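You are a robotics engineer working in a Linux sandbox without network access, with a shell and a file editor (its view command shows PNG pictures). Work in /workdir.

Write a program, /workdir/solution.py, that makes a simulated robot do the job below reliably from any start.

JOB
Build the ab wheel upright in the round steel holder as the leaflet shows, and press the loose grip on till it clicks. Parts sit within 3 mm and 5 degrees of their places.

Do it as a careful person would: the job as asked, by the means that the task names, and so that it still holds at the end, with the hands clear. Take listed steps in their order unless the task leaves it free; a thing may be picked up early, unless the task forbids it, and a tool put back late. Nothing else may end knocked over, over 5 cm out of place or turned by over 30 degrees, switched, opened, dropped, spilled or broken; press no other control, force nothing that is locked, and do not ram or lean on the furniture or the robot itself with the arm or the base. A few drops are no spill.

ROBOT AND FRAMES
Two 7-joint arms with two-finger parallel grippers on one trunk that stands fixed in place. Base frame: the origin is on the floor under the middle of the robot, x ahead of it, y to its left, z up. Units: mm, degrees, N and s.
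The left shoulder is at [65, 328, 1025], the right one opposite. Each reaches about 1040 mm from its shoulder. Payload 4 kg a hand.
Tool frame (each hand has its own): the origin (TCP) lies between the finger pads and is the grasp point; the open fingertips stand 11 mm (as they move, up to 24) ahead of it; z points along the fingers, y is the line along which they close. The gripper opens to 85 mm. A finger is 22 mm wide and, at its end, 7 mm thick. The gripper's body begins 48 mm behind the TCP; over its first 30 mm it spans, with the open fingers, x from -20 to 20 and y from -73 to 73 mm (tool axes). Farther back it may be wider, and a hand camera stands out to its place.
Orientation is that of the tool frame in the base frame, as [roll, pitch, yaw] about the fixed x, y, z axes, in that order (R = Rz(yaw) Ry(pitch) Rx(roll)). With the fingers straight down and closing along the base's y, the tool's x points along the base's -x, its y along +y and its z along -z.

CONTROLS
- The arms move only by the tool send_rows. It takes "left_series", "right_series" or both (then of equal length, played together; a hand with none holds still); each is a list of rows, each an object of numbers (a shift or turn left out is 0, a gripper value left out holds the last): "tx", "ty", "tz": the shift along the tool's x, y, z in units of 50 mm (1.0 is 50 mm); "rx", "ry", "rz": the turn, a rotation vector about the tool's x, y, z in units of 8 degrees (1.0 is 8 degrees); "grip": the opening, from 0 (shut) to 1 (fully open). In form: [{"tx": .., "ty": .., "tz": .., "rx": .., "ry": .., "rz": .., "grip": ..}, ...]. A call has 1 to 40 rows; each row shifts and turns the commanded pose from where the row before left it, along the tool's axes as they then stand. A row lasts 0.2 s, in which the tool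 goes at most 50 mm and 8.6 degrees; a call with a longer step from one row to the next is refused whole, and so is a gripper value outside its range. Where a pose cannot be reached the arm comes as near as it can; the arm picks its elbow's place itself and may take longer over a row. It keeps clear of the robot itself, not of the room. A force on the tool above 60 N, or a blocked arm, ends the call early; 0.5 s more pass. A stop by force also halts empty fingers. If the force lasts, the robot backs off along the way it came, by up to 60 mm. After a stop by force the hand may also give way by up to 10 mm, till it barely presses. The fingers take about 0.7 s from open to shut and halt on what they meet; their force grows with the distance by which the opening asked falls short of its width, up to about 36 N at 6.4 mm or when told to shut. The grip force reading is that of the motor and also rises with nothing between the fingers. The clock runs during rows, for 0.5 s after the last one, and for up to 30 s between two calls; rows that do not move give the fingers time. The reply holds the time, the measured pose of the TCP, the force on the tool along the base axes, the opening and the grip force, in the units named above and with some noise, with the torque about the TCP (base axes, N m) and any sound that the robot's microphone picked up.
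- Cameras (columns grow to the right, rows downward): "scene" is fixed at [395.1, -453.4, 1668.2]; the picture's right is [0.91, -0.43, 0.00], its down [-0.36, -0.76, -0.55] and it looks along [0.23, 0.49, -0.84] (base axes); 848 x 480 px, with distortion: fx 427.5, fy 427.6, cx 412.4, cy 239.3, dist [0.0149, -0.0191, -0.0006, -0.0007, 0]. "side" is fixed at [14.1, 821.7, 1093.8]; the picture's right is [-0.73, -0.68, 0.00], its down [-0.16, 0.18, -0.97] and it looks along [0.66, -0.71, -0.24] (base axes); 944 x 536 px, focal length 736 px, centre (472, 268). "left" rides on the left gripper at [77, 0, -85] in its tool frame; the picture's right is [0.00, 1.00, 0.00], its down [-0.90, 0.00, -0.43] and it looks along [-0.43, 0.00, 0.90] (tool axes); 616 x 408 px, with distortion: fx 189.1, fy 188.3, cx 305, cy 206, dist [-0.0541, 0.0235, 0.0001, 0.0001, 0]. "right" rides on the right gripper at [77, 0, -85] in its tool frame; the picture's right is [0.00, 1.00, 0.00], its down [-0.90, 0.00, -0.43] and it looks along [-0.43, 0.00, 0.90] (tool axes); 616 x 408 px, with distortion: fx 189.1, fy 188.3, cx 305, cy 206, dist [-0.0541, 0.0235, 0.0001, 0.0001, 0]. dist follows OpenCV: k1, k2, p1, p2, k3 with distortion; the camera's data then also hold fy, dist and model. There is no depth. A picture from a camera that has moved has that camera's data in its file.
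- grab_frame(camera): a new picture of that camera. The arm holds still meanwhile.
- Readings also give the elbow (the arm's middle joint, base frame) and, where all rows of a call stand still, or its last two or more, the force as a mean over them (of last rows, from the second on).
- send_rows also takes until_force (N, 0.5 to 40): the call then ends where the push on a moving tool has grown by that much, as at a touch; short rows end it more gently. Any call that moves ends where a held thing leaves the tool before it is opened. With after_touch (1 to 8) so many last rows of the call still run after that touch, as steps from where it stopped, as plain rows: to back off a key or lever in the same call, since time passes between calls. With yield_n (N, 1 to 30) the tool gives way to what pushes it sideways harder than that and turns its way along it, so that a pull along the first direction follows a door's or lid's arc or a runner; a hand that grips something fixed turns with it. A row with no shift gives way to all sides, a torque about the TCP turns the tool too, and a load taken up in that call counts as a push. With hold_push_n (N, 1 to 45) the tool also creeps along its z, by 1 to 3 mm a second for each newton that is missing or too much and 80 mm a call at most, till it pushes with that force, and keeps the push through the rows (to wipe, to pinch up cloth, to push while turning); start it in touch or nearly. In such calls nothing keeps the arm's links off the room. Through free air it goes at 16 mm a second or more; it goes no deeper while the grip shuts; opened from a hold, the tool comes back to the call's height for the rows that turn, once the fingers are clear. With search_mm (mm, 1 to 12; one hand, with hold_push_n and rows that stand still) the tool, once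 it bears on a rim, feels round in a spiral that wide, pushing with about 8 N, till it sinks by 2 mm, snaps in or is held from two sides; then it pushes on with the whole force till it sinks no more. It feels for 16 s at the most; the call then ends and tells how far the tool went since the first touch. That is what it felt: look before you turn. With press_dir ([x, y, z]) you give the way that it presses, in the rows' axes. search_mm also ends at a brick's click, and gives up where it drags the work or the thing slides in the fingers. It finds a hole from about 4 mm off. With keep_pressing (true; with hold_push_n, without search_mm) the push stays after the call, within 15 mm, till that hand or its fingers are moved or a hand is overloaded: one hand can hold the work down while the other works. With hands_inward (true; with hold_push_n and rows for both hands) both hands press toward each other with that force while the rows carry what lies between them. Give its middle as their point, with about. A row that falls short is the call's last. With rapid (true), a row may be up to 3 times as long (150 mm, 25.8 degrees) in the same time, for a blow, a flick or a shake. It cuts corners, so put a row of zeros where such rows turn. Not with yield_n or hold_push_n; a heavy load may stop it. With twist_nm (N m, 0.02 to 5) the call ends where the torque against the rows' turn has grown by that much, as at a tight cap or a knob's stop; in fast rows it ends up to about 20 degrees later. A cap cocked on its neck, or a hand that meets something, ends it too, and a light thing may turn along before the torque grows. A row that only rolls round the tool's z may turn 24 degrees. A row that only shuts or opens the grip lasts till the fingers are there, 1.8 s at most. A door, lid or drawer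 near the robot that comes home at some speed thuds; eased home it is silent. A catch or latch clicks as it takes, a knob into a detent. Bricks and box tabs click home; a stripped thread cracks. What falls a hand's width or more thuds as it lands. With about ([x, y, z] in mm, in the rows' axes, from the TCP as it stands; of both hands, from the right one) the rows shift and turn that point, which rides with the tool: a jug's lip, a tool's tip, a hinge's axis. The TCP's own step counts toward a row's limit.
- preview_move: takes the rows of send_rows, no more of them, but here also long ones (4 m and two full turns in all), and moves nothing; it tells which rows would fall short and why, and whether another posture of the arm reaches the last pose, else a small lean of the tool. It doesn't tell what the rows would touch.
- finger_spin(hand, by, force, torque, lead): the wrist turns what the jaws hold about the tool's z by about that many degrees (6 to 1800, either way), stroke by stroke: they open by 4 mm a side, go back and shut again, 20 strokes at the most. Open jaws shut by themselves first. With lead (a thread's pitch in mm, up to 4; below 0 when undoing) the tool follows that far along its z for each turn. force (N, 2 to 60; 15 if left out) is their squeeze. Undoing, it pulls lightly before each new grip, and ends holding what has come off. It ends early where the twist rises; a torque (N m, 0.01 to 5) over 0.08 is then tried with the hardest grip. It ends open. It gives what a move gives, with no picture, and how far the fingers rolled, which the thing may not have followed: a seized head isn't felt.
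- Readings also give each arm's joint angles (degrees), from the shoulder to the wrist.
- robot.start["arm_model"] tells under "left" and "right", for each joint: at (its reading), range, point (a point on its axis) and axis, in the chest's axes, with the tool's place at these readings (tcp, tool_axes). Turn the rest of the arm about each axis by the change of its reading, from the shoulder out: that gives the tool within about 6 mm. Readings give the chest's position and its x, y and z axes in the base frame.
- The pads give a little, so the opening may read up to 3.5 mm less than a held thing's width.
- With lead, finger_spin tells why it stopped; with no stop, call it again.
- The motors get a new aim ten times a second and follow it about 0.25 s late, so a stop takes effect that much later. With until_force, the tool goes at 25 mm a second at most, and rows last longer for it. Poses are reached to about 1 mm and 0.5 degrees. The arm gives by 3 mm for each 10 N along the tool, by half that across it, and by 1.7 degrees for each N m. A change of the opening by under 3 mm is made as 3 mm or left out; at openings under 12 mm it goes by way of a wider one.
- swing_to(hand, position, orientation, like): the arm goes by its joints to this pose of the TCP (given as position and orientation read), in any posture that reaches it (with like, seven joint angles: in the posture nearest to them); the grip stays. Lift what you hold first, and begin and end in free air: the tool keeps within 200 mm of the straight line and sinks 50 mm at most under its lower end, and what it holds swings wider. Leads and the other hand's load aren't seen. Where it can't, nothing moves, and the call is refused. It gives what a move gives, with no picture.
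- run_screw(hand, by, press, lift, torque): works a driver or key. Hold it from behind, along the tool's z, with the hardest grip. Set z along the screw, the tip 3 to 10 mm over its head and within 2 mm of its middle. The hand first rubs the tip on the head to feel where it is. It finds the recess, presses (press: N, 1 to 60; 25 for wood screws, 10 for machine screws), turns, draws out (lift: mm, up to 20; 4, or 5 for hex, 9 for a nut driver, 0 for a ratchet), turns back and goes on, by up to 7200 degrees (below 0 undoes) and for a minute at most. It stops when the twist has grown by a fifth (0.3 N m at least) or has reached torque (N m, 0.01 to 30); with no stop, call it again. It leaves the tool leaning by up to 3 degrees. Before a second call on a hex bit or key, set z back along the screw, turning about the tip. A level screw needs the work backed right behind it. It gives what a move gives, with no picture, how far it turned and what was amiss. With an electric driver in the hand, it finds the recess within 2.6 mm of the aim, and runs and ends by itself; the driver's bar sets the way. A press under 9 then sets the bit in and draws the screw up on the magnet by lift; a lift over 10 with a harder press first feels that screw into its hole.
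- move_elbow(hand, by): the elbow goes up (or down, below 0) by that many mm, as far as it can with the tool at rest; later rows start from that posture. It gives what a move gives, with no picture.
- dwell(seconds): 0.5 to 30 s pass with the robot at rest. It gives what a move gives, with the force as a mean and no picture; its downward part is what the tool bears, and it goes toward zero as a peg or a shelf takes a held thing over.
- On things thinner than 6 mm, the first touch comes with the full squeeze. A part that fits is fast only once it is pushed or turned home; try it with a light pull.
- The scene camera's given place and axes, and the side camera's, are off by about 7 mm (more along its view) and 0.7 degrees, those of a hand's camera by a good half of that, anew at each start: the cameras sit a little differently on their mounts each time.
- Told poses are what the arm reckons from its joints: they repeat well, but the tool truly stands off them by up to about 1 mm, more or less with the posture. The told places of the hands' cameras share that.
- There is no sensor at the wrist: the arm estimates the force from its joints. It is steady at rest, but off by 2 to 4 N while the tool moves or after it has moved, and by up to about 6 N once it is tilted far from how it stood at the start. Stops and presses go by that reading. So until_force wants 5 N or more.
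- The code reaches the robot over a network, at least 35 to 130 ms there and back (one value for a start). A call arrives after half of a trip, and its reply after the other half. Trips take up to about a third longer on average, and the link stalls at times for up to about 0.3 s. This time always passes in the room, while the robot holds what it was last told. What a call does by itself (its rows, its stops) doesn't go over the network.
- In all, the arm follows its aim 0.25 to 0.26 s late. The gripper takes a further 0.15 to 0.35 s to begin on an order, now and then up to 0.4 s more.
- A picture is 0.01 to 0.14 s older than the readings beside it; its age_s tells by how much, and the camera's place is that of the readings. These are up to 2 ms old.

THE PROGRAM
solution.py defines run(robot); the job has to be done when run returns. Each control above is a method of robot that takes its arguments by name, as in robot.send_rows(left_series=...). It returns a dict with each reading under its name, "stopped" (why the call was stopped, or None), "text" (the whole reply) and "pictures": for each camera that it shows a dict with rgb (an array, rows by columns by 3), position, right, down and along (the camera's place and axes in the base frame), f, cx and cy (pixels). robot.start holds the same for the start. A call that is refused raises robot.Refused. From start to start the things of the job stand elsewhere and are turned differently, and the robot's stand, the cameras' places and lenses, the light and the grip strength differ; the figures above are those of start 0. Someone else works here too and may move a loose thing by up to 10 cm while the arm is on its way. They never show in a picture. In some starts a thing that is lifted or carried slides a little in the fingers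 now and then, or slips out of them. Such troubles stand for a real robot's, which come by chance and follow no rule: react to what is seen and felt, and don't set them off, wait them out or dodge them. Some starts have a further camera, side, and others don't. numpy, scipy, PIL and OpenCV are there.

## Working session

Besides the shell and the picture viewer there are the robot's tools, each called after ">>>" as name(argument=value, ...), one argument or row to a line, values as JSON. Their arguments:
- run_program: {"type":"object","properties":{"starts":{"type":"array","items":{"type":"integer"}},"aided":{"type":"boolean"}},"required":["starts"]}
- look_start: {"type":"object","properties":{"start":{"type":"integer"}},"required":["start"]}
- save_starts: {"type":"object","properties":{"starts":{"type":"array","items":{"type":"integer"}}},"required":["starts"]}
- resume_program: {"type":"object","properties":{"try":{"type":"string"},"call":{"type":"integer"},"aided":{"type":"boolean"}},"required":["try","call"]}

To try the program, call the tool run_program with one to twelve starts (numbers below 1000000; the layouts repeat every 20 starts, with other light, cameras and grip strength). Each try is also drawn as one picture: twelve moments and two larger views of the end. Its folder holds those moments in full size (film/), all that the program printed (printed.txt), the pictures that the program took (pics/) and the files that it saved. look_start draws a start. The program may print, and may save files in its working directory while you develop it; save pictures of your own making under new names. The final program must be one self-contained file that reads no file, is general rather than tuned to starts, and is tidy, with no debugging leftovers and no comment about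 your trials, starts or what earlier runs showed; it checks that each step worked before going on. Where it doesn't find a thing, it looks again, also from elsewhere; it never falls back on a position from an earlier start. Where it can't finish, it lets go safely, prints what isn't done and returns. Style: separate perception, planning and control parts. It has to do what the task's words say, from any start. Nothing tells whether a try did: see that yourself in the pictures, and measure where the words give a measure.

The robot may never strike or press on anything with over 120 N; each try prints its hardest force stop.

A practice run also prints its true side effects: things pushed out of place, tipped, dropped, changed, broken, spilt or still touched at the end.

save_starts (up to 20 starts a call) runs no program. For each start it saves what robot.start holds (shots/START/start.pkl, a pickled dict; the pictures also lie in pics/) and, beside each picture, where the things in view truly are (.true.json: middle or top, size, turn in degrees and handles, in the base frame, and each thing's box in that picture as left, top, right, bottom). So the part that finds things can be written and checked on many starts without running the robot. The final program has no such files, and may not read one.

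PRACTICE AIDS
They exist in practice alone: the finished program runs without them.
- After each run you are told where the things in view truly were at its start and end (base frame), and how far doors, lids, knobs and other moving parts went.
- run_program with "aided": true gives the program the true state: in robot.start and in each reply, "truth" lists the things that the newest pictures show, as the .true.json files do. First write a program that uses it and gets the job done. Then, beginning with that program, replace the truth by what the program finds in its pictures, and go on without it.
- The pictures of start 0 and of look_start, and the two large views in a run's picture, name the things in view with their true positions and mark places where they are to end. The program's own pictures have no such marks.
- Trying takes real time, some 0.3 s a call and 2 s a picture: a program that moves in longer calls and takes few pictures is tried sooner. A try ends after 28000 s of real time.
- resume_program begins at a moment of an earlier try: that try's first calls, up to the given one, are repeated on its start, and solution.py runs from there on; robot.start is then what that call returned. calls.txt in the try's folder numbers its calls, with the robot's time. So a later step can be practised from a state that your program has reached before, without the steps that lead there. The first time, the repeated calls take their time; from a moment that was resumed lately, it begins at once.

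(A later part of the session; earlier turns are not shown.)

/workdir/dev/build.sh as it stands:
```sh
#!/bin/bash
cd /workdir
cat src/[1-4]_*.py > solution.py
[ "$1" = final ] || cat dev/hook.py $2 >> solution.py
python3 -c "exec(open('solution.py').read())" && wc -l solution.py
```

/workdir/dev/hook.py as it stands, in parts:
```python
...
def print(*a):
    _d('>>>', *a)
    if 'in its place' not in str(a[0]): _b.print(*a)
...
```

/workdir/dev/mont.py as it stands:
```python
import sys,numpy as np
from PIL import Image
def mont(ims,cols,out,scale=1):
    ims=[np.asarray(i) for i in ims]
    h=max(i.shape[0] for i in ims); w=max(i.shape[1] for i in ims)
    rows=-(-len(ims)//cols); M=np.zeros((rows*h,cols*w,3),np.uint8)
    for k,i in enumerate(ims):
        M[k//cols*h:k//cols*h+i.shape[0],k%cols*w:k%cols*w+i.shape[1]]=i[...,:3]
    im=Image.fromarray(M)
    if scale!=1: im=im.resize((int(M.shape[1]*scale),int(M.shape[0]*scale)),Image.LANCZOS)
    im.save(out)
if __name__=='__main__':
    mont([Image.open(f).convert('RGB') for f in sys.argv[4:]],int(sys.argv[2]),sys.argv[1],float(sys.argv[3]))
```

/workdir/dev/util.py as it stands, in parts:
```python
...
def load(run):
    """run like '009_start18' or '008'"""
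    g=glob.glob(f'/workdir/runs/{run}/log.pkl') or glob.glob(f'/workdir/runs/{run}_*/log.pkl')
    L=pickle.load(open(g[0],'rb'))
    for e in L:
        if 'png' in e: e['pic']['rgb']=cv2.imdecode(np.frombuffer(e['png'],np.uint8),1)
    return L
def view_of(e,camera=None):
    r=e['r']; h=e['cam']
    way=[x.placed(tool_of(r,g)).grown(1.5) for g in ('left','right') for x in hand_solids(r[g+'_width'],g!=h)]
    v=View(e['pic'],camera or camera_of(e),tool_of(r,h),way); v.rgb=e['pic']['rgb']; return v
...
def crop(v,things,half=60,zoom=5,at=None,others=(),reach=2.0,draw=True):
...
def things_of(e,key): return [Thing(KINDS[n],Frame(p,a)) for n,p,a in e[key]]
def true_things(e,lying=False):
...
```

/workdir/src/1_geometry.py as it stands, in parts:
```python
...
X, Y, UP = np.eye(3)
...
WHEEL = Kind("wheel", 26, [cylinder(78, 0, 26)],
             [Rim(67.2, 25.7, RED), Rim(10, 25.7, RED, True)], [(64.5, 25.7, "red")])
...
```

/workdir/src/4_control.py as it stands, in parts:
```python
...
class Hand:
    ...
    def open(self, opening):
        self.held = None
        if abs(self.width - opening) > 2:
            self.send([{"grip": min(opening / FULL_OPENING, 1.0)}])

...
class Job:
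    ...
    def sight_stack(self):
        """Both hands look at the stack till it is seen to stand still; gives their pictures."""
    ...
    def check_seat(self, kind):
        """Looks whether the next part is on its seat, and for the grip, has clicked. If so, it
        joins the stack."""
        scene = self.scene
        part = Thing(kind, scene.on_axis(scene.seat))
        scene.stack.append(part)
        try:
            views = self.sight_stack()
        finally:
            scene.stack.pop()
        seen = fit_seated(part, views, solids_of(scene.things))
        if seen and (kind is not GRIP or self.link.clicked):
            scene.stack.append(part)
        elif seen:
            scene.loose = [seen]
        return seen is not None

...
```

```bash
cd /workdir; python3 dev/sum.py 011 3 | grep -v "^start [0-9]*$"; F='^        \(holder\|wheel\|axle\|loose\|spacer\|collar\)'; for s in 32 39; do grep -v "$F" runs/011_start$s/debug.txt | grep -A9 "spacer: in its" | tail -n +2| cut -c1-260; grep -B1 -A4 -m1 "slipped" runs/011_start$s/debug.txt | cut -c1-200; done; grep -n "left the\|leaves\|slip" runs/011_start32/calls.txt | head
```

```text
     held loose grip [ 658.1  -15.8 1070.4] tilt=1.2 sup=0.78 err=[ 0.1 -0.8  0.4] tilt=1 shift [-0.   0.4 -4.4] turn=0.7
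     >>> wheel: it slipped out of the fingers
     >>> wheel: the stack is not seen to stand still
     >>> wheel: the stack is not seen to stand still
     >>> wheel: it slipped out of the fingers
     >>> wheel: the stack is not seen to stand still
     >>> wheel: the stack is not seen to stand still
axle 12 sup min/mean 0.9 0.96 err mean [-0.1  0.7 -0.2] sd [0.6 0.6 0.5] shift,turn mean [2.3 0.6] max [3.7 1.1]
collar 22 sup min/mean 0.76 0.82 err mean [ 0.   0.2 -0.8] sd [0.5 0.6 0.5] shift,turn mean [1.6 0.7] max [2.5 2.2]
wheel 22 sup min/mean 0.96 1.0 err mean [-0.3  0.2 -0.5] sd [0.5 0.7 0.4] shift,turn mean [0.8 0.4] max [2.  2.5]
spacer 12 sup min/mean 0.81 0.89 err mean [-0.6  0.8  0.1] sd [0.8 0.6 0.3] shift,turn mean [1.3 1.3] max [2.7 2.5]
loose grip 13 sup min/mean 0.76 0.82 err mean [-0.  -0.5  0.4] sd [0.4 0.3 0.5] shift,turn mean [1.1 0.5] max [4.4 1.1]
        fit (10, 10, 1.5) wheel [611.5 -91.5 902. ] tilt=0.0 sup=1.00 err=[ 0.5 -0.5 -0. ] tilt=0 shift [ 0.5 -0.4 -0.2] 
        fit (10, 10, 1.5) wheel [611.2 -91.2 901.8] tilt=0.1 sup=1.00 err=[ 0.2 -0.2 -0.2] tilt=0 shift [-0.3  0.3 -0.4] 
  [238 #40] sight_stack r 2 wheel [611.5 -91.5 902.1] tilt=0.0 err=[ 0.5 -0.5  0.1] tilt=0 dis=[-0.3  0.3 -0. ]
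  [243 #41] resight r moved=1.0 wheel [ 575.7 -315.8  776.9] tilt=0.1 sup=1.00 err=[ 1.7  0.2 -0.1] tilt=0
        fit (4, 4, 1) wheel [ 575.6 -316.8  777.1] tilt=0.2 sup=1.00 err=[ 1.6 -0.8  0.1] tilt=0 shift [-0.1 -1.   0.2] 
  [253 #42] take r tcp=[ 572.4 -360.7  798.6] hd=87 w=9.9 F=[1.3, 1.3, -0.6] foot=[ 575.7 -315.8  763.9]
      t=254.6 right [572.5, -360.7, 823.8] F=[1.3, 1.4, -1.1] w=0.0 stop=stopped in row 4 (right hand): the held thing left the tool; the commanded pose is now the measured one heard=None
>>> wheel: it slipped out of the fingers
  [259 #42] free_hand r tcp=[ 571.7 -376.3  890.5] hd=87 w=20.1 F=[1.5, 0.7, -2.7]
      t=254.6 right [572.5, -360.7, 823.8] F=[1.3, 1.4, -1.1] w=0.0 stop=stopped in row 4 (right hand): the held thing left the tool; the commanded pose is now the measured one heard=None
>>> wheel: it slipped out of the fingers
  [259 #42] free_hand r tcp=[ 571.7 -376.3  890.5] hd=87 w=20.1 F=[1.5, 0.7, -2.7]
        fit (10, 10, 1.5) wheel [609.5 -97.7 942. ] tilt=0.0 sup=0.07 err=[-1.5 -6.7 40. ] tilt=0 shift [-2.  -6.2 -0.2] 
>>> wheel: the stack is not seen to stand still
  [265 #44] free_hand r tcp=[ 556.4 -185.9 1067.7] hd=60 w=85.0 F=[1.4, 0.0, -1.1]
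        fit (10, 10, 1.5) wheel [522.8  28.9 901.4] tilt=0.0 sup=1.00 err=[-0.2 -1.1 -0.6] tilt=0 shift [ 0.8 -0.5 -0.1] 
        fit (10, 10, 1.5) wheel [522.7  28.8 902. ] tilt=0.1 sup=1.00 err=[-0.3 -1.2  0. ] tilt=0 shift [-0.1 -0.1  0.5] 
  [248 #40] sight_stack r 2 wheel [522.8  28.9 901.5] tilt=0.0 err=[-0.2 -1.1 -0.5] tilt=0 dis=[-0.1 -0.1  0. ]
  [253 #41] resight r moved=1.1 wheel [ 476.  -175.2  775.8] tilt=0.1 sup=0.99 err=[-0.  -1.2 -1.2] tilt=0
        fit (4, 4, 1) wheel [ 476.2 -174.9  776.5] tilt=0.1 sup=1.00 err=[ 0.2 -0.9 -0.5] tilt=0 shift [0.3 0.3 0.6] 
  [262 #42] take r tcp=[ 473.7 -220.3  797. ] hd=88 w=10.1 F=[-0.7, 0.3, 2.6] foot=[ 476.  -175.2  762.8]
      t=263.6 right [474.0, -221.3, 822.0] F=[-0.7, 0.8, 1.5] w=0.0 stop=stopped in row 4 (right hand): the held thing left the tool; the commanded pose is now the measured one heard=None
>>> wheel: it slipped out of the fingers
  [268 #42] free_hand r tcp=[ 473.5 -236.9  888.3] hd=88 w=20.0 F=[0.2, -0.2, 1.5]
      t=263.6 right [474.0, -221.3, 822.0] F=[-0.7, 0.8, 1.5] w=0.0 stop=stopped in row 4 (right hand): the held thing left the tool; the commanded pose is now the measured one heard=None
>>> wheel: it slipped out of the fingers
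  [268 #42] free_hand r tcp=[ 473.5 -236.9  888.3] hd=88 w=20.0 F=[0.2, -0.2, 1.5]
        fit (10, 10, 1.5) wheel [520.5  22.3 941.4] tilt=0.0 sup=0.07 err=[-2.5 -7.7 39.4] tilt=0 shift [-2.3 -6.6 -0.1] 
>>> wheel: the stack is not seen to stand still
  [274 #44] free_hand r tcp=[ 467.7  -65.5 1067.8] hd=60 w=85.0 F=[-0.1, -0.3, 1.7]
```

```bash
cd /workdir; ls runs/011_start32 runs/011_start32/film | head -40; grep -n "25[0-9]\.[0-9]" runs/011_start32/calls.txt | cut -c1-250 | head; python3 - <<'EOF'
import sys; sys.path.insert(0,'dev')
from util import *
for r in ('011_start32','011_start39','011_start33','011_start22','011_start40'):
    L=load(r)
    print(r,[(e['r']['left_grasp_force'],e['r']['right_grasp_force']) for e in L if e['tag'].startswith('sight_load')][::2])
EOF
```

```text
runs/011_start32:
calls.txt
debug.txt
film
film.png
log.pkl
pics
printed.txt
solution.py

runs/011_start32/film:
00_0s.png
01_25s.png
02_42s.png
03_63s.png
04_84s.png
05_104s.png
06_116s.png
07_146s.png
08_176s.png
09_211s.png
10_253s.png
11_285s.png
173:173 250.7 s send_rows
174:174 251.5 s send_rows
175:175 251.6 s grab_frame
176:176 253.1 s send_rows
177:177 254.6 s send_rows
178:178 255.8 s send_rows
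179:179 259.1 s send_rows
180:180 259.3 s preview_move
011_start32 [(36.9, 0.1), (36.7, 0.0), (36.4, 0.1), (37.4, 0.0)]
011_start39 [(43.2, 0.0), (42.7, 0.2), (43.1, 0.1), (40.9, 0.2)]
011_start33 [(44.1, 0.1), (43.6, 0.0), (43.6, 0.0), (43.7, 0.0), (0.1, 44.1), (0.0, 44.0), (0.0, 44.1)]
011_start22 [(37.9, 0.1), (37.6, 0.0), (37.4, 0.0), (37.0, 0.0), (0.0, 38.0), (0.1, 38.0), (0.1, 37.5), (0.0, 38.0), (0.0, 38.2), (0.1, 37.4)]
011_start40 [(24.1, 0.0), (24.3, 0.0), (23.4, 0.1), (23.5, 0.0), (0.2, 23.9), (0.0, 24.3), (0.0, 23.4)]
```

```bash
cd /workdir; python3 - <<'EOF'
p='src/4_control.py'; s=open(p).read()
s=s.replace('''            views = self.sight_stack()
        finally:
''','''            views = self.sight_stack()
        except Setback:
            return False
        finally:
''')
open(p,'w').write(s)
EOF
dev/build.sh
```

```text
1529 solution.py
```

>>> run_program(
  starts=[32,39,41,43,45,46,47,48,50,51,52,59],
  aided=true,
)

```text
start 32: the program ran to its end; ended at 349 s after 259 calls; force stops 0; side effects: none; picture: runs/012_start32/film.png
truly, at the start (base frame, mm): steel axle holder middle [611.0, -90.0, 791.0], turned -66.0 degrees; ab wheel axle middle [706.0, 173.0, 789.0], turned -6.0 degrees; collar middle [630.0, 278.0, 771.0], turned -96.0 degrees; spoked wheel middle [578.0, 147.0, 777.0], turned -96.0 degrees; spacer middle [550.0, 284.0, 771.0], turned -96.0 degrees; spoked wheel middle [574.0, -316.0, 777.0], turned -93.0 degrees; collar middle [604.0, -455.0, 771.0], turned -93.0 degrees; loose foam grip middle [525.0, -451.0, 814.0], turned -93.0 degrees; left ab wheel parts tray middle [620.0, 182.0, 774.0], turned -96.0 degrees; right ab wheel parts tray middle [610.0, -363.0, 772.0], turned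 -93.0 degrees
truly, at the end (base frame, mm): steel axle holder middle [611.0, -90.0, 791.0], turned -66.0 degrees; ab wheel axle middle [611.0, -90.0, 895.0], turned -62.0 degrees; collar middle [611.0, -90.0, 882.0], turned -91.0 degrees; spoked wheel middle [611.0, -90.0, 902.0], turned -65.0 degrees; spacer middle [611.0, -91.0, 922.0], turned -92.0 degrees; spoked wheel middle [611.0, -90.0, 942.0], turned -125.0 degrees; collar middle [611.0, -90.0, 962.0], turned -111.0 degrees; loose foam grip middle [611.0, -90.0, 1020.0], turned -89.0 degrees; right ab wheel parts tray middle [610.0, -363.0, 772.0], turned -93.0 degrees; left ab wheel parts tray middle [620.0, 182.0, 774.0], turned -96.0 degrees
truly, parts that move: table box left latch turns from 0 (shut) to 150 (open) degrees: 148 at the start, 148 to 148 on the way, 148 at the end
The ab wheel is built.

start 39: the program ran to its end; ended at 352 s after 267 calls; force stops 0; side effects: none; picture: runs/012_start39/film.png
truly, at the start (base frame, mm): steel axle holder middle [523.0, 29.0, 791.0], turned -76.0 degrees; ab wheel axle middle [604.0, 326.0, 789.0], turned -1.0 degrees; collar middle [519.0, 424.0, 771.0], turned -91.0 degrees; spoked wheel middle [478.0, 289.0, 777.0], turned -91.0 degrees; spacer middle [439.0, 424.0, 771.0], turned -91.0 degrees; spoked wheel middle [476.0, -174.0, 777.0], turned -93.0 degrees; collar middle [508.0, -313.0, 771.0], turned -93.0 degrees; loose foam grip middle [428.0, -309.0, 814.0], turned -93.0 degrees; left ab wheel parts tray middle [517.0, 328.0, 774.0], turned -91.0 degrees; right ab wheel parts tray middle [512.0, -221.0, 772.0], turned -93.0 degrees; ab wheel leaflet middle [813.0, -2.0, 893.0], turned -80.0 degrees
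truly, at the end (base frame, mm): steel axle holder middle [523.0, 29.0, 791.0], turned -76.0 degrees; ab wheel axle middle [522.0, 28.0, 895.0], turned -73.0 degrees; collar middle [522.0, 29.0, 882.0], turned -100.0 degrees; spoked wheel middle [523.0, 29.0, 902.0], turned -65.0 degrees; spacer middle [522.0, 29.0, 922.0], turned -98.0 degrees; spoked wheel middle [522.0, 29.0, 942.0], turned -125.0 degrees; collar middle [522.0, 29.0, 962.0], turned -109.0 degrees; loose foam grip middle [523.0, 28.0, 1020.0], turned -107.0 degrees; right ab wheel parts tray middle [512.0, -221.0, 772.0], turned -93.0 degrees; left ab wheel parts tray middle [517.0, 328.0, 774.0], turned -91.0 degrees
truly, parts that move: table box left latch turns from 0 (shut) to 150 (open) degrees: 148 at the start, 148 to 148 on the way, 148 at the end
The ab wheel is built.

start 41: the program ran to its end; ended at 341 s after 265 calls; force stops 0; side effects: none; picture: runs/012_start41/film.png
truly, at the start (base frame, mm): steel axle holder middle [585.0, 54.0, 791.0], turned -55.0 degrees; ab wheel axle middle [702.0, 334.0, 789.0], turned 0.0 degrees; collar middle [615.0, 431.0, 771.0], turned -90.0 degrees; spoked wheel middle [577.0, 295.0, 777.0], turned -90.0 degrees; spacer middle [535.0, 429.0, 771.0], turned -90.0 degrees; spoked wheel middle [577.0, -170.0, 777.0], turned -90.0 degrees; collar middle [615.0, -307.0, 771.0], turned -90.0 degrees; loose foam grip middle [535.0, -307.0, 814.0], turned -90.0 degrees; left ab wheel parts tray middle [615.0, 335.0, 774.0], turned -90.0 degrees; right ab wheel parts tray middle [615.0, -215.0, 772.0], turned -90.0 degrees
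truly, at the end (base frame, mm): steel axle holder middle [585.0, 54.0, 791.0], turned -55.0 degrees; ab wheel axle middle [585.0, 55.0, 895.0], turned -63.0 degrees; collar middle [585.0, 55.0, 882.0], turned -85.0 degrees; spoked wheel middle [585.0, 55.0, 902.0], turned -65.0 degrees; spacer middle [586.0, 54.0, 922.0], turned -100.0 degrees; spoked wheel middle [585.0, 55.0, 942.0], turned -124.0 degrees; collar middle [585.0, 55.0, 962.0], turned -106.0 degrees; loose foam grip middle [585.0, 55.0, 1020.0], turned -85.0 degrees; left ab wheel parts tray middle [615.0, 335.0, 774.0], turned -90.0 degrees; right ab wheel parts tray middle [615.0, -215.0, 772.0], turned -90.0 degrees
truly, parts that move: table box left latch turns from 0 (shut) to 150 (open) degrees: 148 at the start, 148 to 148 on the way, 148 at the end
The ab wheel is built.

start 43: the program ran to its end; ended at 378 s after 305 calls; force stops 0; side effects: none; picture: runs/012_start43/film.png
truly, at the start (base frame, mm): steel axle holder middle [466.0, -90.0, 791.0], turned -136.0 degrees; ab wheel axle middle [551.0, 180.0, 789.0], turned -2.0 degrees; collar middle [468.0, 280.0, 771.0], turned -92.0 degrees; spoked wheel middle [425.0, 145.0, 777.0], turned -92.0 degrees; spacer middle [388.0, 281.0, 771.0], turned -92.0 degrees; spoked wheel middle [429.0, -320.0, 777.0], turned -93.0 degrees; collar middle [461.0, -458.0, 771.0], turned -93.0 degrees; loose foam grip middle [381.0, -455.0, 814.0], turned -93.0 degrees; left ab wheel parts tray middle [465.0, 184.0, 774.0], turned -92.0 degrees; right ab wheel parts tray middle [465.0, -366.0, 772.0], turned -93.0 degrees; ab wheel leaflet middle [791.0, -166.0, 893.0], turned -99.0 degrees; tee shirt middle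 [886.0, 210.0, 782.0], its own corners (two of the hem, then the upper outer ends) [[1141.0, 96.0, 763.0], [1140.0, 259.0, 769.0], [796.0, 305.0, 795.0], [785.0, 103.0, 806.0]], the middle of its top edge [665.0, 214.0, 768.0], 34% lying open
truly, at the end (base frame, mm): steel axle holder middle [466.0, -90.0, 791.0], turned -136.0 degrees; ab wheel axle middle [466.0, -89.0, 895.0], turned -73.0 degrees; collar middle [466.0, -89.0, 882.0], turned -88.0 degrees; spoked wheel middle [466.0, -90.0, 902.0], turned -65.0 degrees; spacer middle [466.0, -89.0, 922.0], turned -36.0 degrees; spoked wheel middle [466.0, -89.0, 942.0], turned -126.0 degrees; collar middle [466.0, -89.0, 962.0], turned -99.0 degrees; loose foam grip middle [466.0, -89.0, 1020.0], turned -97.0 degrees; right ab wheel parts tray middle [465.0, -366.0, 772.0], turned -92.0 degrees; left ab wheel parts tray middle [464.0, 184.0, 774.0], turned -92.0 degrees
truly, parts that move: table box left latch turns from 0 (shut) to 150 (open) degrees: 148 at the start, 148 to 148 on the way, 148 at the end
spacer: the fingers met something
The ab wheel is built.

start 45: the program ran to its end; ended at 362 s after 267 calls; force stops 0; side effects: none; picture: runs/012_start45/film.png
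truly, at the start (base frame, mm): steel axle holder middle [433.0, 30.0, 791.0], turned 110.0 degrees; ab wheel axle middle [564.0, 271.0, 789.0], turned -2.0 degrees; collar middle [482.0, 371.0, 771.0], turned -92.0 degrees; spoked wheel middle [438.0, 237.0, 777.0], turned -92.0 degrees; spacer middle [402.0, 373.0, 771.0], turned -92.0 degrees; spoked wheel middle [428.0, -225.0, 777.0], turned -93.0 degrees; collar middle [459.0, -364.0, 771.0], turned -93.0 degrees; loose foam grip middle [379.0, -360.0, 814.0], turned -93.0 degrees; left ab wheel parts tray middle [478.0, 275.0, 774.0], turned -92.0 degrees; right ab wheel parts tray middle [464.0, -272.0, 772.0], turned -93.0 degrees
truly, at the end (base frame, mm): steel axle holder middle [433.0, 30.0, 791.0], turned 110.0 degrees; ab wheel axle middle [433.0, 30.0, 895.0], turned -90.0 degrees; collar middle [433.0, 30.0, 882.0], turned -110.0 degrees; spoked wheel middle [434.0, 30.0, 902.0], turned -70.0 degrees; spacer middle [434.0, 31.0, 922.0], turned -108.0 degrees; spoked wheel middle [434.0, 30.0, 942.0], turned -129.0 degrees; collar middle [434.0, 30.0, 962.0], turned -101.0 degrees; loose foam grip middle [433.0, 30.0, 1020.0], turned -108.0 degrees; right ab wheel parts tray middle [464.0, -272.0, 772.0], turned -93.0 degrees; left ab wheel parts tray middle [477.0, 275.0, 774.0], turned -92.0 degrees
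truly, parts that move: table box left latch turns from 0 (shut) to 150 (open) degrees: 148 at the start, 148 to 148 on the way, 148 at the end
The ab wheel is built.

start 46: the program ran to its end; ended at 348 s after 272 calls; force stops 0; side effects: none; picture: runs/012_start46/film.png
truly, at the start (base frame, mm): steel axle holder middle [453.0, -40.0, 791.0], turned -94.0 degrees; ab wheel axle middle [555.0, 232.0, 789.0], turned -1.0 degrees; collar middle [470.0, 330.0, 771.0], turned -91.0 degrees; spoked wheel middle [430.0, 194.0, 777.0], turned -91.0 degrees; spacer middle [390.0, 329.0, 771.0], turned -91.0 degrees; spoked wheel middle [435.0, -277.0, 777.0], turned -94.0 degrees; collar middle [464.0, -416.0, 771.0], turned -94.0 degrees; loose foam grip middle [384.0, -411.0, 814.0], turned -94.0 degrees; left ab wheel parts tray middle [469.0, 234.0, 774.0], turned -91.0 degrees; right ab wheel parts tray middle [470.0, -324.0, 772.0], turned -94.0 degrees; ab wheel leaflet middle [817.0, -178.0, 893.0], turned -89.0 degrees
truly, at the end (base frame, mm): steel axle holder middle [453.0, -40.0, 791.0], turned -94.0 degrees; ab wheel axle middle [453.0, -40.0, 895.0], turned -82.0 degrees; collar middle [453.0, -40.0, 882.0], turned -109.0 degrees; spoked wheel middle [453.0, -40.0, 902.0], turned -66.0 degrees; spacer middle [453.0, -41.0, 922.0], turned -85.0 degrees; spoked wheel middle [452.0, -40.0, 942.0], turned -126.0 degrees; collar middle [453.0, -40.0, 962.0], turned -101.0 degrees; loose foam grip middle [453.0, -40.0, 1020.0], turned -97.0 degrees; right ab wheel parts tray middle [470.0, -324.0, 772.0], turned -94.0 degrees; left ab wheel parts tray middle [467.0, 234.0, 774.0], turned -91.0 degrees
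truly, parts that move: table box left latch turns from 0 (shut) to 150 (open) degrees: 148 at the start, 148 to 148 on the way, 148 at the end
The ab wheel is built.

start 47: the program ran to its end; ended at 345 s after 265 calls; force stops 0; side effects: none; picture: runs/012_start47/film.png
truly, at the start (base frame, mm): steel axle holder middle [463.0, -20.0, 791.0], turned 71.0 degrees; ab wheel axle middle [561.0, 224.0, 789.0], turned -3.0 degrees; collar middle [479.0, 325.0, 771.0], turned -93.0 degrees; spoked wheel middle [434.0, 191.0, 777.0], turned -93.0 degrees; spacer middle [399.0, 327.0, 771.0], turned -93.0 degrees; spoked wheel middle [424.0, -275.0, 777.0], turned -94.0 degrees; collar middle [451.0, -414.0, 771.0], turned -94.0 degrees; loose foam grip middle [372.0, -408.0, 814.0], turned -94.0 degrees; left ab wheel parts tray middle [474.0, 229.0, 774.0], turned -93.0 degrees; ab wheel leaflet middle [759.0, -93.0, 893.0], turned -85.0 degrees; right ab wheel parts tray middle [459.0, -323.0, 772.0], turned -94.0 degrees
truly, at the end (base frame, mm): steel axle holder middle [463.0, -20.0, 791.0], turned 71.0 degrees; ab wheel axle middle [464.0, -19.0, 895.0], turned -77.0 degrees; collar middle [463.0, -20.0, 882.0], turned -104.0 degrees; spoked wheel middle [464.0, -19.0, 902.0], turned -65.0 degrees; spacer middle [463.0, -19.0, 922.0], turned -87.0 degrees; spoked wheel middle [464.0, -19.0, 942.0], turned -126.0 degrees; collar middle [463.0, -19.0, 962.0], turned -94.0 degrees; loose foam grip middle [464.0, -20.0, 1020.0], turned -100.0 degrees; right ab wheel parts tray middle [459.0, -323.0, 772.0], turned -94.0 degrees; left ab wheel parts tray middle [474.0, 229.0, 774.0], turned -93.0 degrees
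truly, parts that move: table box left latch turns from 0 (shut) to 150 (open) degrees: 148 at the start, 148 to 148 on the way, 148 at the end
The ab wheel is built.

start 48: the program ran to its end; ended at 346 s after 269 calls; force stops 0; side effects: none; picture: runs/012_start48/film.png
truly, at the start (base frame, mm): steel axle holder middle [652.0, -63.0, 791.0], turned -123.0 degrees; ab wheel axle middle [702.0, 234.0, 789.0], turned 0.0 degrees; collar middle [615.0, 331.0, 771.0], turned -90.0 degrees; spoked wheel middle [577.0, 195.0, 777.0], turned -90.0 degrees; spacer middle [535.0, 329.0, 771.0], turned -90.0 degrees; spoked wheel middle [571.0, -275.0, 777.0], turned -89.0 degrees; collar middle [611.0, -412.0, 771.0], turned -89.0 degrees; loose foam grip middle [531.0, -413.0, 814.0], turned -89.0 degrees; left ab wheel parts tray middle [615.0, 235.0, 774.0], turned -90.0 degrees; right ab wheel parts tray middle [609.0, -320.0, 772.0], turned -89.0 degrees
truly, at the end (base frame, mm): steel axle holder middle [652.0, -63.0, 791.0], turned -123.0 degrees; ab wheel axle middle [652.0, -63.0, 895.0], turned -62.0 degrees; collar middle [652.0, -63.0, 882.0], turned -85.0 degrees; spoked wheel middle [653.0, -63.0, 902.0], turned -65.0 degrees; spacer middle [653.0, -63.0, 922.0], turned -96.0 degrees; spoked wheel middle [652.0, -63.0, 942.0], turned -124.0 degrees; collar middle [652.0, -63.0, 962.0], turned -106.0 degrees; loose foam grip middle [652.0, -63.0, 1020.0], turned -85.0 degrees; right ab wheel parts tray middle [609.0, -320.0, 772.0], turned -89.0 degrees; left ab wheel parts tray middle [615.0, 235.0, 774.0], turned -90.0 degrees
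truly, parts that move: table box left latch turns from 0 (shut) to 150 (open) degrees: 148 at the start, 148 to 148 on the way, 148 at the end
The ab wheel is built.

start 50: the program ran to its end; ended at 348 s after 263 calls; force stops 0; side effects: none; picture: runs/012_start50/film.png
truly, at the start (base frame, mm): steel axle holder middle [424.0, -35.0, 791.0], turned -179.0 degrees; ab wheel axle middle [557.0, 236.0, 789.0], turned 1.0 degrees; collar middle [468.0, 331.0, 771.0], turned -89.0 degrees; spoked wheel middle [433.0, 194.0, 777.0], turned -89.0 degrees; spacer middle [388.0, 327.0, 771.0], turned -89.0 degrees; spoked wheel middle [457.0, -268.0, 777.0], turned 99.0 degrees; collar middle [489.0, -404.0, 771.0], turned -78.0 degrees; loose foam grip middle [411.0, -421.0, 814.0], turned -78.0 degrees; left ab wheel parts tray middle [470.0, 235.0, 774.0], turned -89.0 degrees; right ab wheel parts tray middle [470.0, -314.0, 772.0], turned -78.0 degrees; ab wheel leaflet middle [807.0, -110.0, 893.0], turned -72.0 degrees
truly, at the end (base frame, mm): steel axle holder middle [424.0, -35.0, 791.0], turned -179.0 degrees; ab wheel axle middle [424.0, -35.0, 895.0], turned -88.0 degrees; collar middle [424.0, -35.0, 882.0], turned -104.0 degrees; spoked wheel middle [424.0, -35.0, 902.0], turned -66.0 degrees; spacer middle [424.0, -35.0, 922.0], turned -88.0 degrees; spoked wheel middle [424.0, -36.0, 942.0], turned 55.0 degrees; collar middle [424.0, -35.0, 962.0], turned -91.0 degrees; loose foam grip middle [424.0, -36.0, 1020.0], turned -73.0 degrees; right ab wheel parts tray middle [470.0, -314.0, 772.0], turned -78.0 degrees; left ab wheel parts tray middle [470.0, 235.0, 774.0], turned -89.0 degrees
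truly, parts that move: table box left latch turns from 0 (shut) to 150 (open) degrees: 148 at the start, 148 to 148 on the way, 148 at the end
The ab wheel is built.

start 51: the program ran to its end; ended at 339 s after 261 calls; force stops 0; side effects: none; picture: runs/012_start51/film.png
truly, at the start (base frame, mm): steel axle holder middle [447.0, -34.0, 791.0], turned -58.0 degrees; ab wheel axle middle [502.0, 234.0, 789.0], turned 0.0 degrees; collar middle [415.0, 331.0, 771.0], turned -90.0 degrees; spoked wheel middle [377.0, 195.0, 777.0], turned -90.0 degrees; spacer middle [335.0, 329.0, 771.0], turned -90.0 degrees; spoked wheel middle [377.0, -266.0, 777.0], turned -92.0 degrees; collar middle [411.0, -404.0, 771.0], turned -92.0 degrees; loose foam grip middle [331.0, -402.0, 814.0], turned -92.0 degrees; left ab wheel parts tray middle [415.0, 235.0, 774.0], turned -90.0 degrees; ab wheel leaflet middle [732.0, -142.0, 893.0], turned -110.0 degrees; right ab wheel parts tray middle [414.0, -312.0, 772.0], turned -92.0 degrees; tee shirt middle [836.0, 260.0, 782.0], its own corners (two of the hem, then the upper outer ends) [[1091.0, 145.0, 763.0], [1091.0, 308.0, 769.0], [746.0, 355.0, 795.0], [735.0, 153.0, 806.0]], the middle of its top edge [615.0, 264.0, 768.0], 34% lying open
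truly, at the end (base frame, mm): steel axle holder middle [447.0, -34.0, 791.0], turned -58.0 degrees; ab wheel axle middle [448.0, -35.0, 895.0], turned -83.0 degrees; collar middle [448.0, -35.0, 882.0], turned -101.0 degrees; spoked wheel middle [448.0, -35.0, 902.0], turned -5.0 degrees; spacer middle [448.0, -34.0, 922.0], turned -75.0 degrees; spoked wheel middle [447.0, -35.0, 942.0], turned -124.0 degrees; collar middle [447.0, -35.0, 962.0], turned -93.0 degrees; loose foam grip middle [448.0, -35.0, 1020.0], turned -92.0 degrees; right ab wheel parts tray middle [414.0, -312.0, 772.0], turned -92.0 degrees; left ab wheel parts tray middle [415.0, 235.0, 774.0], turned -90.0 degrees; ab wheel leaflet middle [732.0, -142.0, 893.0], turned -110.0 degrees
truly, parts that move: table box left latch turns from 0 (shut) to 150 (open) degrees: 148 at the start, 148 to 148 on the way, 148 at the end
The ab wheel is built.

start 52: the program ran to its end; ended at 333 s after 261 calls; force stops 0; side effects: none; picture: runs/012_start52/film.png
truly, at the start (base frame, mm): steel axle holder middle [611.0, -90.0, 791.0], turned -66.0 degrees; ab wheel axle middle [706.0, 173.0, 789.0], turned -6.0 degrees; collar middle [630.0, 278.0, 771.0], turned -96.0 degrees; spoked wheel middle [578.0, 147.0, 777.0], turned -96.0 degrees; spacer middle [550.0, 284.0, 771.0], turned -96.0 degrees; spoked wheel middle [574.0, -316.0, 777.0], turned -93.0 degrees; collar middle [604.0, -455.0, 771.0], turned -93.0 degrees; loose foam grip middle [525.0, -451.0, 814.0], turned -93.0 degrees; left ab wheel parts tray middle [620.0, 182.0, 774.0], turned -96.0 degrees; right ab wheel parts tray middle [610.0, -363.0, 772.0], turned -93.0 degrees
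truly, at the end (base frame, mm): steel axle holder middle [611.0, -90.0, 791.0], turned -66.0 degrees; ab wheel axle middle [611.0, -91.0, 895.0], turned -62.0 degrees; collar middle [611.0, -90.0, 882.0], turned -101.0 degrees; spoked wheel middle [612.0, -90.0, 902.0], turned -125.0 degrees; spacer middle [612.0, -91.0, 922.0], turned -101.0 degrees; spoked wheel middle [611.0, -90.0, 942.0], turned -125.0 degrees; collar middle [611.0, -90.0, 962.0], turned -110.0 degrees; loose foam grip middle [611.0, -91.0, 1020.0], turned -88.0 degrees; right ab wheel parts tray middle [610.0, -363.0, 772.0], turned -93.0 degrees; left ab wheel parts tray middle [620.0, 182.0, 774.0], turned -96.0 degrees
truly, parts that move: table box left latch turns from 0 (shut) to 150 (open) degrees: 148 at the start, 148 to 148 on the way, 148 at the end
The ab wheel is built.

start 59: the program ran to its end; ended at 342 s after 266 calls; force stops 0; side effects: none; picture: runs/012_start59/film.png
truly, at the start (base frame, mm): steel axle holder middle [523.0, 29.0, 791.0], turned -76.0 degrees; ab wheel axle middle [604.0, 326.0, 789.0], turned -1.0 degrees; collar middle [519.0, 424.0, 771.0], turned -91.0 degrees; spoked wheel middle [478.0, 289.0, 777.0], turned -91.0 degrees; spacer middle [439.0, 424.0, 771.0], turned -91.0 degrees; spoked wheel middle [476.0, -174.0, 777.0], turned -93.0 degrees; collar middle [508.0, -313.0, 771.0], turned -93.0 degrees; loose foam grip middle [428.0, -309.0, 814.0], turned -93.0 degrees; left ab wheel parts tray middle [517.0, 328.0, 774.0], turned -91.0 degrees; right ab wheel parts tray middle [512.0, -221.0, 772.0], turned -93.0 degrees
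truly, at the end (base frame, mm): steel axle holder middle [523.0, 29.0, 791.0], turned -76.0 degrees; ab wheel axle middle [523.0, 29.0, 895.0], turned -72.0 degrees; collar middle [523.0, 29.0, 882.0], turned -94.0 degrees; spoked wheel middle [523.0, 29.0, 902.0], turned -65.0 degrees; spacer middle [524.0, 29.0, 922.0], turned -101.0 degrees; spoked wheel middle [523.0, 29.0, 942.0], turned -125.0 degrees; collar middle [523.0, 29.0, 962.0], turned -111.0 degrees; loose foam grip middle [523.0, 29.0, 1020.0], turned -105.0 degrees; left ab wheel parts tray middle [517.0, 328.0, 774.0], turned -91.0 degrees; right ab wheel parts tray middle [512.0, -221.0, 772.0], turned -93.0 degrees
truly, parts that move: table box left latch turns from 0 (shut) to 150 (open) degrees: 148 at the start, 148 to 148 on the way, 148 at the end
The ab wheel is built.
```

```bash
cd /workdir; python3 dev/sum.py 012 3 | grep -v "^start [0-9]*$"; grep -B3 -A1 "fingers met" runs/012_start43/debug.txt | cut -c1-250; grep -h "stop=stopped" runs/01[012]_start*/debug.txt | grep -v "snap" | awk '{print $2,$5,$6,$7,$8,$9,$10,$11,$12,$13}' | sed 's/stop=stopped//' | awk '{z=$2; gsub("]","",z); print int(z/10)*10, $1, $6}' | sort -n | uniq -c | awk '{printf "%s x z%s %s %s; ", $1,$2,$3,$4}'; echo; grep -h "snap" runs/012_start*/debug.txt | cut -c1-120 | head -12
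```

```text
     >>> spacer: the fingers met something
     preview: left hand would fall short: row 1, 2 (row 1: joint 1, 7 at its end (1 is at the shoulder); short by 14.0 mm and 2.0 degrees; another posture of the ar
     preview: left hand would fall short: row 2, 3, 4 (row 2: joint 1, 6 at its end (1 is at the shoulder); short by 5.0 mm and 1.0 degrees; another posture of the
     held wheel [ 450.8  -39.5 1031.7] tilt=8.7 sup=1.00 err=[-1.2 -0.5 -1.3] tilt=8 shift [-0.7  0.  -6.7] turn=8.9
     held loose grip [ 423.8  -40.1 1069.4] tilt=0.6 sup=0.82 err=[-0.2 -2.1  1.4] tilt=0 shift [ 0.3 -0.2 -4.6] turn=0.5
axle 12 sup min/mean 0.92 0.98 err mean [-0.   0.4 -0. ] sd [0.6 0.5 0.7] shift,turn mean [1.8 0.4] max [3.  1.1]
collar 25 sup min/mean 0.66 0.81 err mean [ 0.2 -0.4 -0.5] sd [0.7 0.6 0.6] shift,turn mean [1.6 0.7] max [2.8 2.3]
wheel 26 sup min/mean 0.98 1.0 err mean [-0.1 -0.4 -0.4] sd [0.8 0.8 0.5] shift,turn mean [1.1 0.8] max [6.7 8.9]
spacer 12 sup min/mean 0.8 0.89 err mean [-0.3  0.4 -0. ] sd [0.9 0.4 0.5] shift,turn mean [1.1 1.3] max [2.3 2. ]
loose grip 12 sup min/mean 0.78 0.84 err mean [ 0.2 -1.4  0.9] sd [0.4 0.6 0.6] shift,turn mean [1.7 0.7] max [4.6 1. ]
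>>> wheel: in its place
  [185 #33] resight l moved=0.7 spacer [387.6 282.  769.8] tilt=0.0 sup=1.00 err=[-0.4  1.  -1.2] tilt=0
      t=191.3 left [388.3, 290.5, 786.7] F=[-0.1, -2.3, 1.9] w=60.3 stop=stopped in row 22 (left hand): the force on the tool changed by as much as was asked; the commanded pose now l heard=None
>>> spacer: the fingers met something
  [196 #33] free_hand l tcp=[387.9 313.6 846.5] hd=-90 w=72.3 F=[-1.0, -3.3, 0.7]
1 x z780 left w=60.3; 2 x z820 right w=0.0; 1 x z890 left w=18.4; 1 x z890 left w=18.6; 5 x z890 left w=18.7; 3 x z890 left w=18.8; 6 x z890 left w=18.9; 1 x z900 left w=18.7; 1 x z910 right w=34.9; 1 x z910 right w=35.6; 1 x z930 left w=18.8; 1 x z940 left w=18.8; 3 x z1030 right w=30.8; 1 x z1030 right w=30.9; 1 x z1080 right w=30.8; 
      t=334.6 right [605.7, -98.1, 1036.6] F=[0.8, 0.4, 15.4] w=30.9 stop=None heard=snap
      t=337.0 right [517.9, 20.5, 1037.0] F=[-1.6, -0.9, 14.4] w=30.8 stop=None heard=snap
      t=326.7 right [580.7, 46.7, 1037.2] F=[-4.6, -1.7, 15.1] w=30.8 stop=None heard=snap
      t=363.6 right [461.8, -96.4, 1036.6] F=[2.1, -0.5, 14.4] w=30.9 stop=None heard=snap
      t=346.8 right [429.4, 21.6, 1035.6] F=[0.4, -0.8, 15.2] w=30.8 stop=None heard=snap
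      t=333.9 right [449.8, -49.4, 1036.8] F=[-1.9, 0.5, 15.2] w=30.7 stop=None heard=snap
      t=330.5 right [459.8, -27.6, 1038.0] F=[-2.7, 0.8, 15.4] w=30.8 stop=None heard=snap
      t=331.4 right [647.2, -71.4, 1036.0] F=[-2.9, -3.6, 14.6] w=30.4 stop=None heard=snap
      t=333.2 right [420.9, -44.3, 1041.2] F=[3.0, 0.5, 14.3] w=30.4 stop=None heard=snap
      t=324.4 right [442.2, -43.4, 1035.8] F=[-0.7, -0.4, 15.6] w=30.8 stop=None heard=snap
      t=319.4 right [607.2, -99.1, 1036.7] F=[1.0, -0.7, 14.9] w=30.8 stop=None heard=snap
      t=328.5 right [519.5, 21.5, 1040.4] F=[-2.2, -1.6, 15.0] w=30.4 stop=None heard=snap
```

```bash
cd /workdir; for f in runs/01[012]_start*/debug.txt; do grep -H -B3 -A4 -E "^      t=[0-9.]+ (left|right) \[[0-9.-]+, [0-9.-]+, (93|94|108)[0-9]\.[0-9]\].*stop=stopped" $f | sed 's/runs\///; s/\/debug.txt//; s/stop=stopped in//; s/: the force on the tool.*//' | cut -c1-170; done; grep -H -B2 -A6 "turn=8.9" runs/012*/debug.txt | sed 's/runs\///; s/\/debug.txt//' | cut -c1-170
```

```text
010_start5-        held axle [434.4  33.1 949.4] tilt=0.7 sup=0.98 err=[ 0.4  1.1 -0.6] tilt=1 shift [0.6 1.7 0.8] turn=0.6
010_start5-  [92 #18] sight_load l foot-axis=[-0.9  2.7  6.7]
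010_start5-  [95 #18] bring_over_axis l tcp=[432.7  42.  952.2] hd=-90 w=18.8 F=[0.2, 1.8, -1.8] foot=[433.6  31.8 827.4]
010_start5:      t=99.9 left [433.1, 40.9, 939.6] F=[-0.5, 1.5, -0.9] w=18.8  row 8 (left hand)
010_start5:      t=103.8 left [435.5, 41.4, 942.9] F=[0.6, 0.6, -0.2] w=18.8  row 7 (left hand)
010_start5-  [108 #18] thread l tcp=[431.2  41.5 931.4] hd=-90 w=18.8 F=[1.6, 1.9, 1.4] foot=[432.5  31.5 806.6]
010_start5-      t=111.2 left [431.9, 41.3, 898.2] F=[0.2, 2.6, 0.2] w=18.8  row 10 (left hand)
010_start5-  [111 #18] lower l tcp=[431.9  41.3 898.2] hd=-90 w=18.8 F=[0.2, 2.6, 0.2] foot=[432.9  30.9 773.5]
010_start5-        fit (10, 10, 1.5) holder [434.4  30.8 790.6] tilt=0.1 sup=1.00 err=[ 1.4  0.8 -0.4] tilt=0 shift [ 0.4 -0.4  0.4] 
011_start22-        held loose grip [ 663.1    3.9 1073.1] tilt=0.5 sup=0.76 err=[ 0.1 -0.1  1.1] tilt=0 shift [-0.1 -0.1  0. ] turn=0.6
011_start22-  [328 #60] sight_load r foot-axis=[-0.7  1.   5.7]
011_start22-  [333 #60] bring_over_axis r tcp=[ 658.9   -7.9 1093.7] hd=65 w=30.8 F=[0.6, -0.9, 0.0] foot=[ 663.5    1.8 1023.9]
011_start22:      t=334.7 right [659.2, -7.8, 1087.1] F=[0.6, -1.0, 1.4] w=30.8  row 7 (right hand)
011_start22-        fit (10, 10, 1.5) wheel [656.8 -12.5 941.3] tilt=0.2 sup=0.89 err=[-0.2  0.5 -0.7] tilt=0 shift [ -6.5 -15.3  -0.5] 
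011_start22-        held loose grip [ 663.5    2.7 1073.7] tilt=0.5 sup=0.82 err=[-0.5 -0.3  0.7] tilt=1 shift [0.1 0.1 0.4] turn=0.2
011_start22-  [336 #62] sight_load r foot-axis=[ 6.7 15.6  6.4]
011_start22-        fit (10, 10, 1.5) wheel [656.9 -12.6 941.3] tilt=0.2 sup=1.00 err=[-0.1  0.4 -0.7] tilt=0 shift [ 0.1 -0.1 -0.5] 
012_start46-  [162 #28] take l tcp=[430.2 239.  797.5] hd=-91 w=9.9 F=[0.9, -1.6, -0.5] foot=[429.5 194.3 763.2]
012_start46-        fit (10, 10, 1.5) holder [452.  -40.5 789.9] tilt=0.2 sup=0.97 err=[-1.  -0.5 -1.1] tilt=0 shift [ 0.   0.1 -0.4] 
012_start46:        held wheel [ 450.8  -39.5 1031.7] tilt=8.7 sup=1.00 err=[-1.2 -0.5 -1.3] tilt=8 shift [-0.7  0.  -6.7] turn=8.9
012_start46-  [168 #30] sight_load l foot-axis=[-2.   2.9  2. ]
012_start46-        fit (10, 10, 1.5) holder [451.8 -40.5 789.9] tilt=0.2 sup=0.97 err=[-1.2 -0.5 -1.1] tilt=0 shift [-0.1  0.1 -0.4] 
012_start46-        held wheel [ 452.6  -38.8 1038.5] tilt=0.4 sup=1.00 err=[-1.4  0.2 -0.5] tilt=1 shift [-0.3  0.  -0.1] turn=0.1
012_start46-  [169 #32] sight_load l foot-axis=[0.6 1.8 8.7]
012_start46-  [173 #32] bring_over_axis l tcp=[ 433.3    2.9 1056.4] hd=-66 w=9.9 F=[-1.3, -0.9, -2.5] foot=[ 452.   -41.4 1022.6]
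012_start46-  [175 #32] thread l tcp=[ 433.6    3.2 1035.5] hd=-66 w=9.9 F=[0.9, -1.2, -1.7] foot=[ 452.3  -41.1 1001.7]
```

```bash
cd /workdir; grep -B9 -A8 "t=334.7" runs/011_start22/debug.txt | sed 's/stop=stopped in//; s/: the force on the tool.*//' | cut -c1-170; cat > dev/a1.py <<'EOF'
from util import *
L=load('011_start22')
ims=[]
for i in (55,57,59,61):
    e=L[i]; v=view_of(e); st=things_of(e,'stack')
    tw=max([t for t in true_things(e) if t.kind is WHEEL],key=lambda t:t.top)
    print(i,e['tag'],e['cam'],tw.middle,st[-2].middle)
    ims.append(crop(v,[st[-2]],80,3,at=tw.middle+UP*40))
mont(ims,4,'/workdir/v/a1.png')
EOF
python3 dev/a1.py
```

```text
        fit (4, 4, 1) loose grip [ 520.  -403.7  818.2] tilt=0.6 sup=0.95 err=[-0.  -1.7  4.2] tilt=0 shift [ 0.1 -0.3 -1.2] 
  [318 #56] take r tcp=[ 514.5 -411.6  834.5] hd=61 w=30.8 F=[0.4, -1.1, 1.4] foot=[ 519.8 -402.9  768.9]
        fit (10, 10, 1.5) wheel [663.9  -0.9 942.2] tilt=0.1 sup=0.44 err=[ 0.9 -3.9 -2.8] tilt=6 shift [ 6.9 11.8  0.4] 
        held loose grip [ 658.1  -15.8 1070.4] tilt=1.2 sup=0.78 err=[ 0.1 -0.8  0.4] tilt=1 shift [-0.   0.4 -4.4] turn=0.7
  [325 #58] sight_load r foot-axis=[ -5.4 -19.6   3.1]
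        fit (10, 10, 1.5) wheel [669.7   4.2 941.7] tilt=0.0 sup=0.37 err=[  2.7 -12.8  -5.3] tilt=10 shift [ 6.4  1.4 -0.1] 
        held loose grip [ 663.1    3.9 1073.1] tilt=0.5 sup=0.76 err=[ 0.1 -0.1  1.1] tilt=0 shift [-0.1 -0.1  0. ] turn=0.6
  [328 #60] sight_load r foot-axis=[-0.7  1.   5.7]
  [333 #60] bring_over_axis r tcp=[ 658.9   -7.9 1093.7] hd=65 w=30.8 F=[0.6, -0.9, 0.0] foot=[ 663.5    1.8 1023.9]
      t=334.7 right [659.2, -7.8, 1087.1] F=[0.6, -1.0, 1.4] w=30.8  row 7 (right hand)
        fit (10, 10, 1.5) wheel [656.8 -12.5 941.3] tilt=0.2 sup=0.89 err=[-0.2  0.5 -0.7] tilt=0 shift [ -6.5 -15.3  -0.5] 
        held loose grip [ 663.5    2.7 1073.7] tilt=0.5 sup=0.82 err=[-0.5 -0.3  0.7] tilt=1 shift [0.1 0.1 0.4] turn=0.2
  [336 #62] sight_load r foot-axis=[ 6.7 15.6  6.4]
        fit (10, 10, 1.5) wheel [656.9 -12.6 941.3] tilt=0.2 sup=1.00 err=[-0.1  0.4 -0.7] tilt=0 shift [ 0.1 -0.1 -0.5] 
        held loose grip [ 657.2  -11.6 1073.6] tilt=0.6 sup=0.82 err=[ 0.2 -0.6  0.6] tilt=1 shift [ 0.1  0.1 -0.1] turn=0.2
  [337 #64] sight_load r foot-axis=[0.8 1.2 6.3]
  [340 #64] bring_over_axis r tcp=[ 652.6  -20.1 1091.6] hd=65 w=30.8 F=[0.6, -0.8, 0.2] foot=[ 657.   -11.2 1021.9]
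  [343 #64] thread r tcp=[ 652.7  -20.4 1072. ] hd=65 w=30.8 F=[-0.3, -0.5, 2.4] foot=[ 657.1  -11.5 1002.3]
55 take:7 right [657. -13. 942.] [657.04 -12.72 941.83]Traceback (most recent call last):
  File "/workdir/dev/a1.py", line 6, in <module>
    tw=max([t for t in true_things(e) if t.kind is WHEEL],key=lambda t:t.top)
ValueError: max() iterable argument is empty
```

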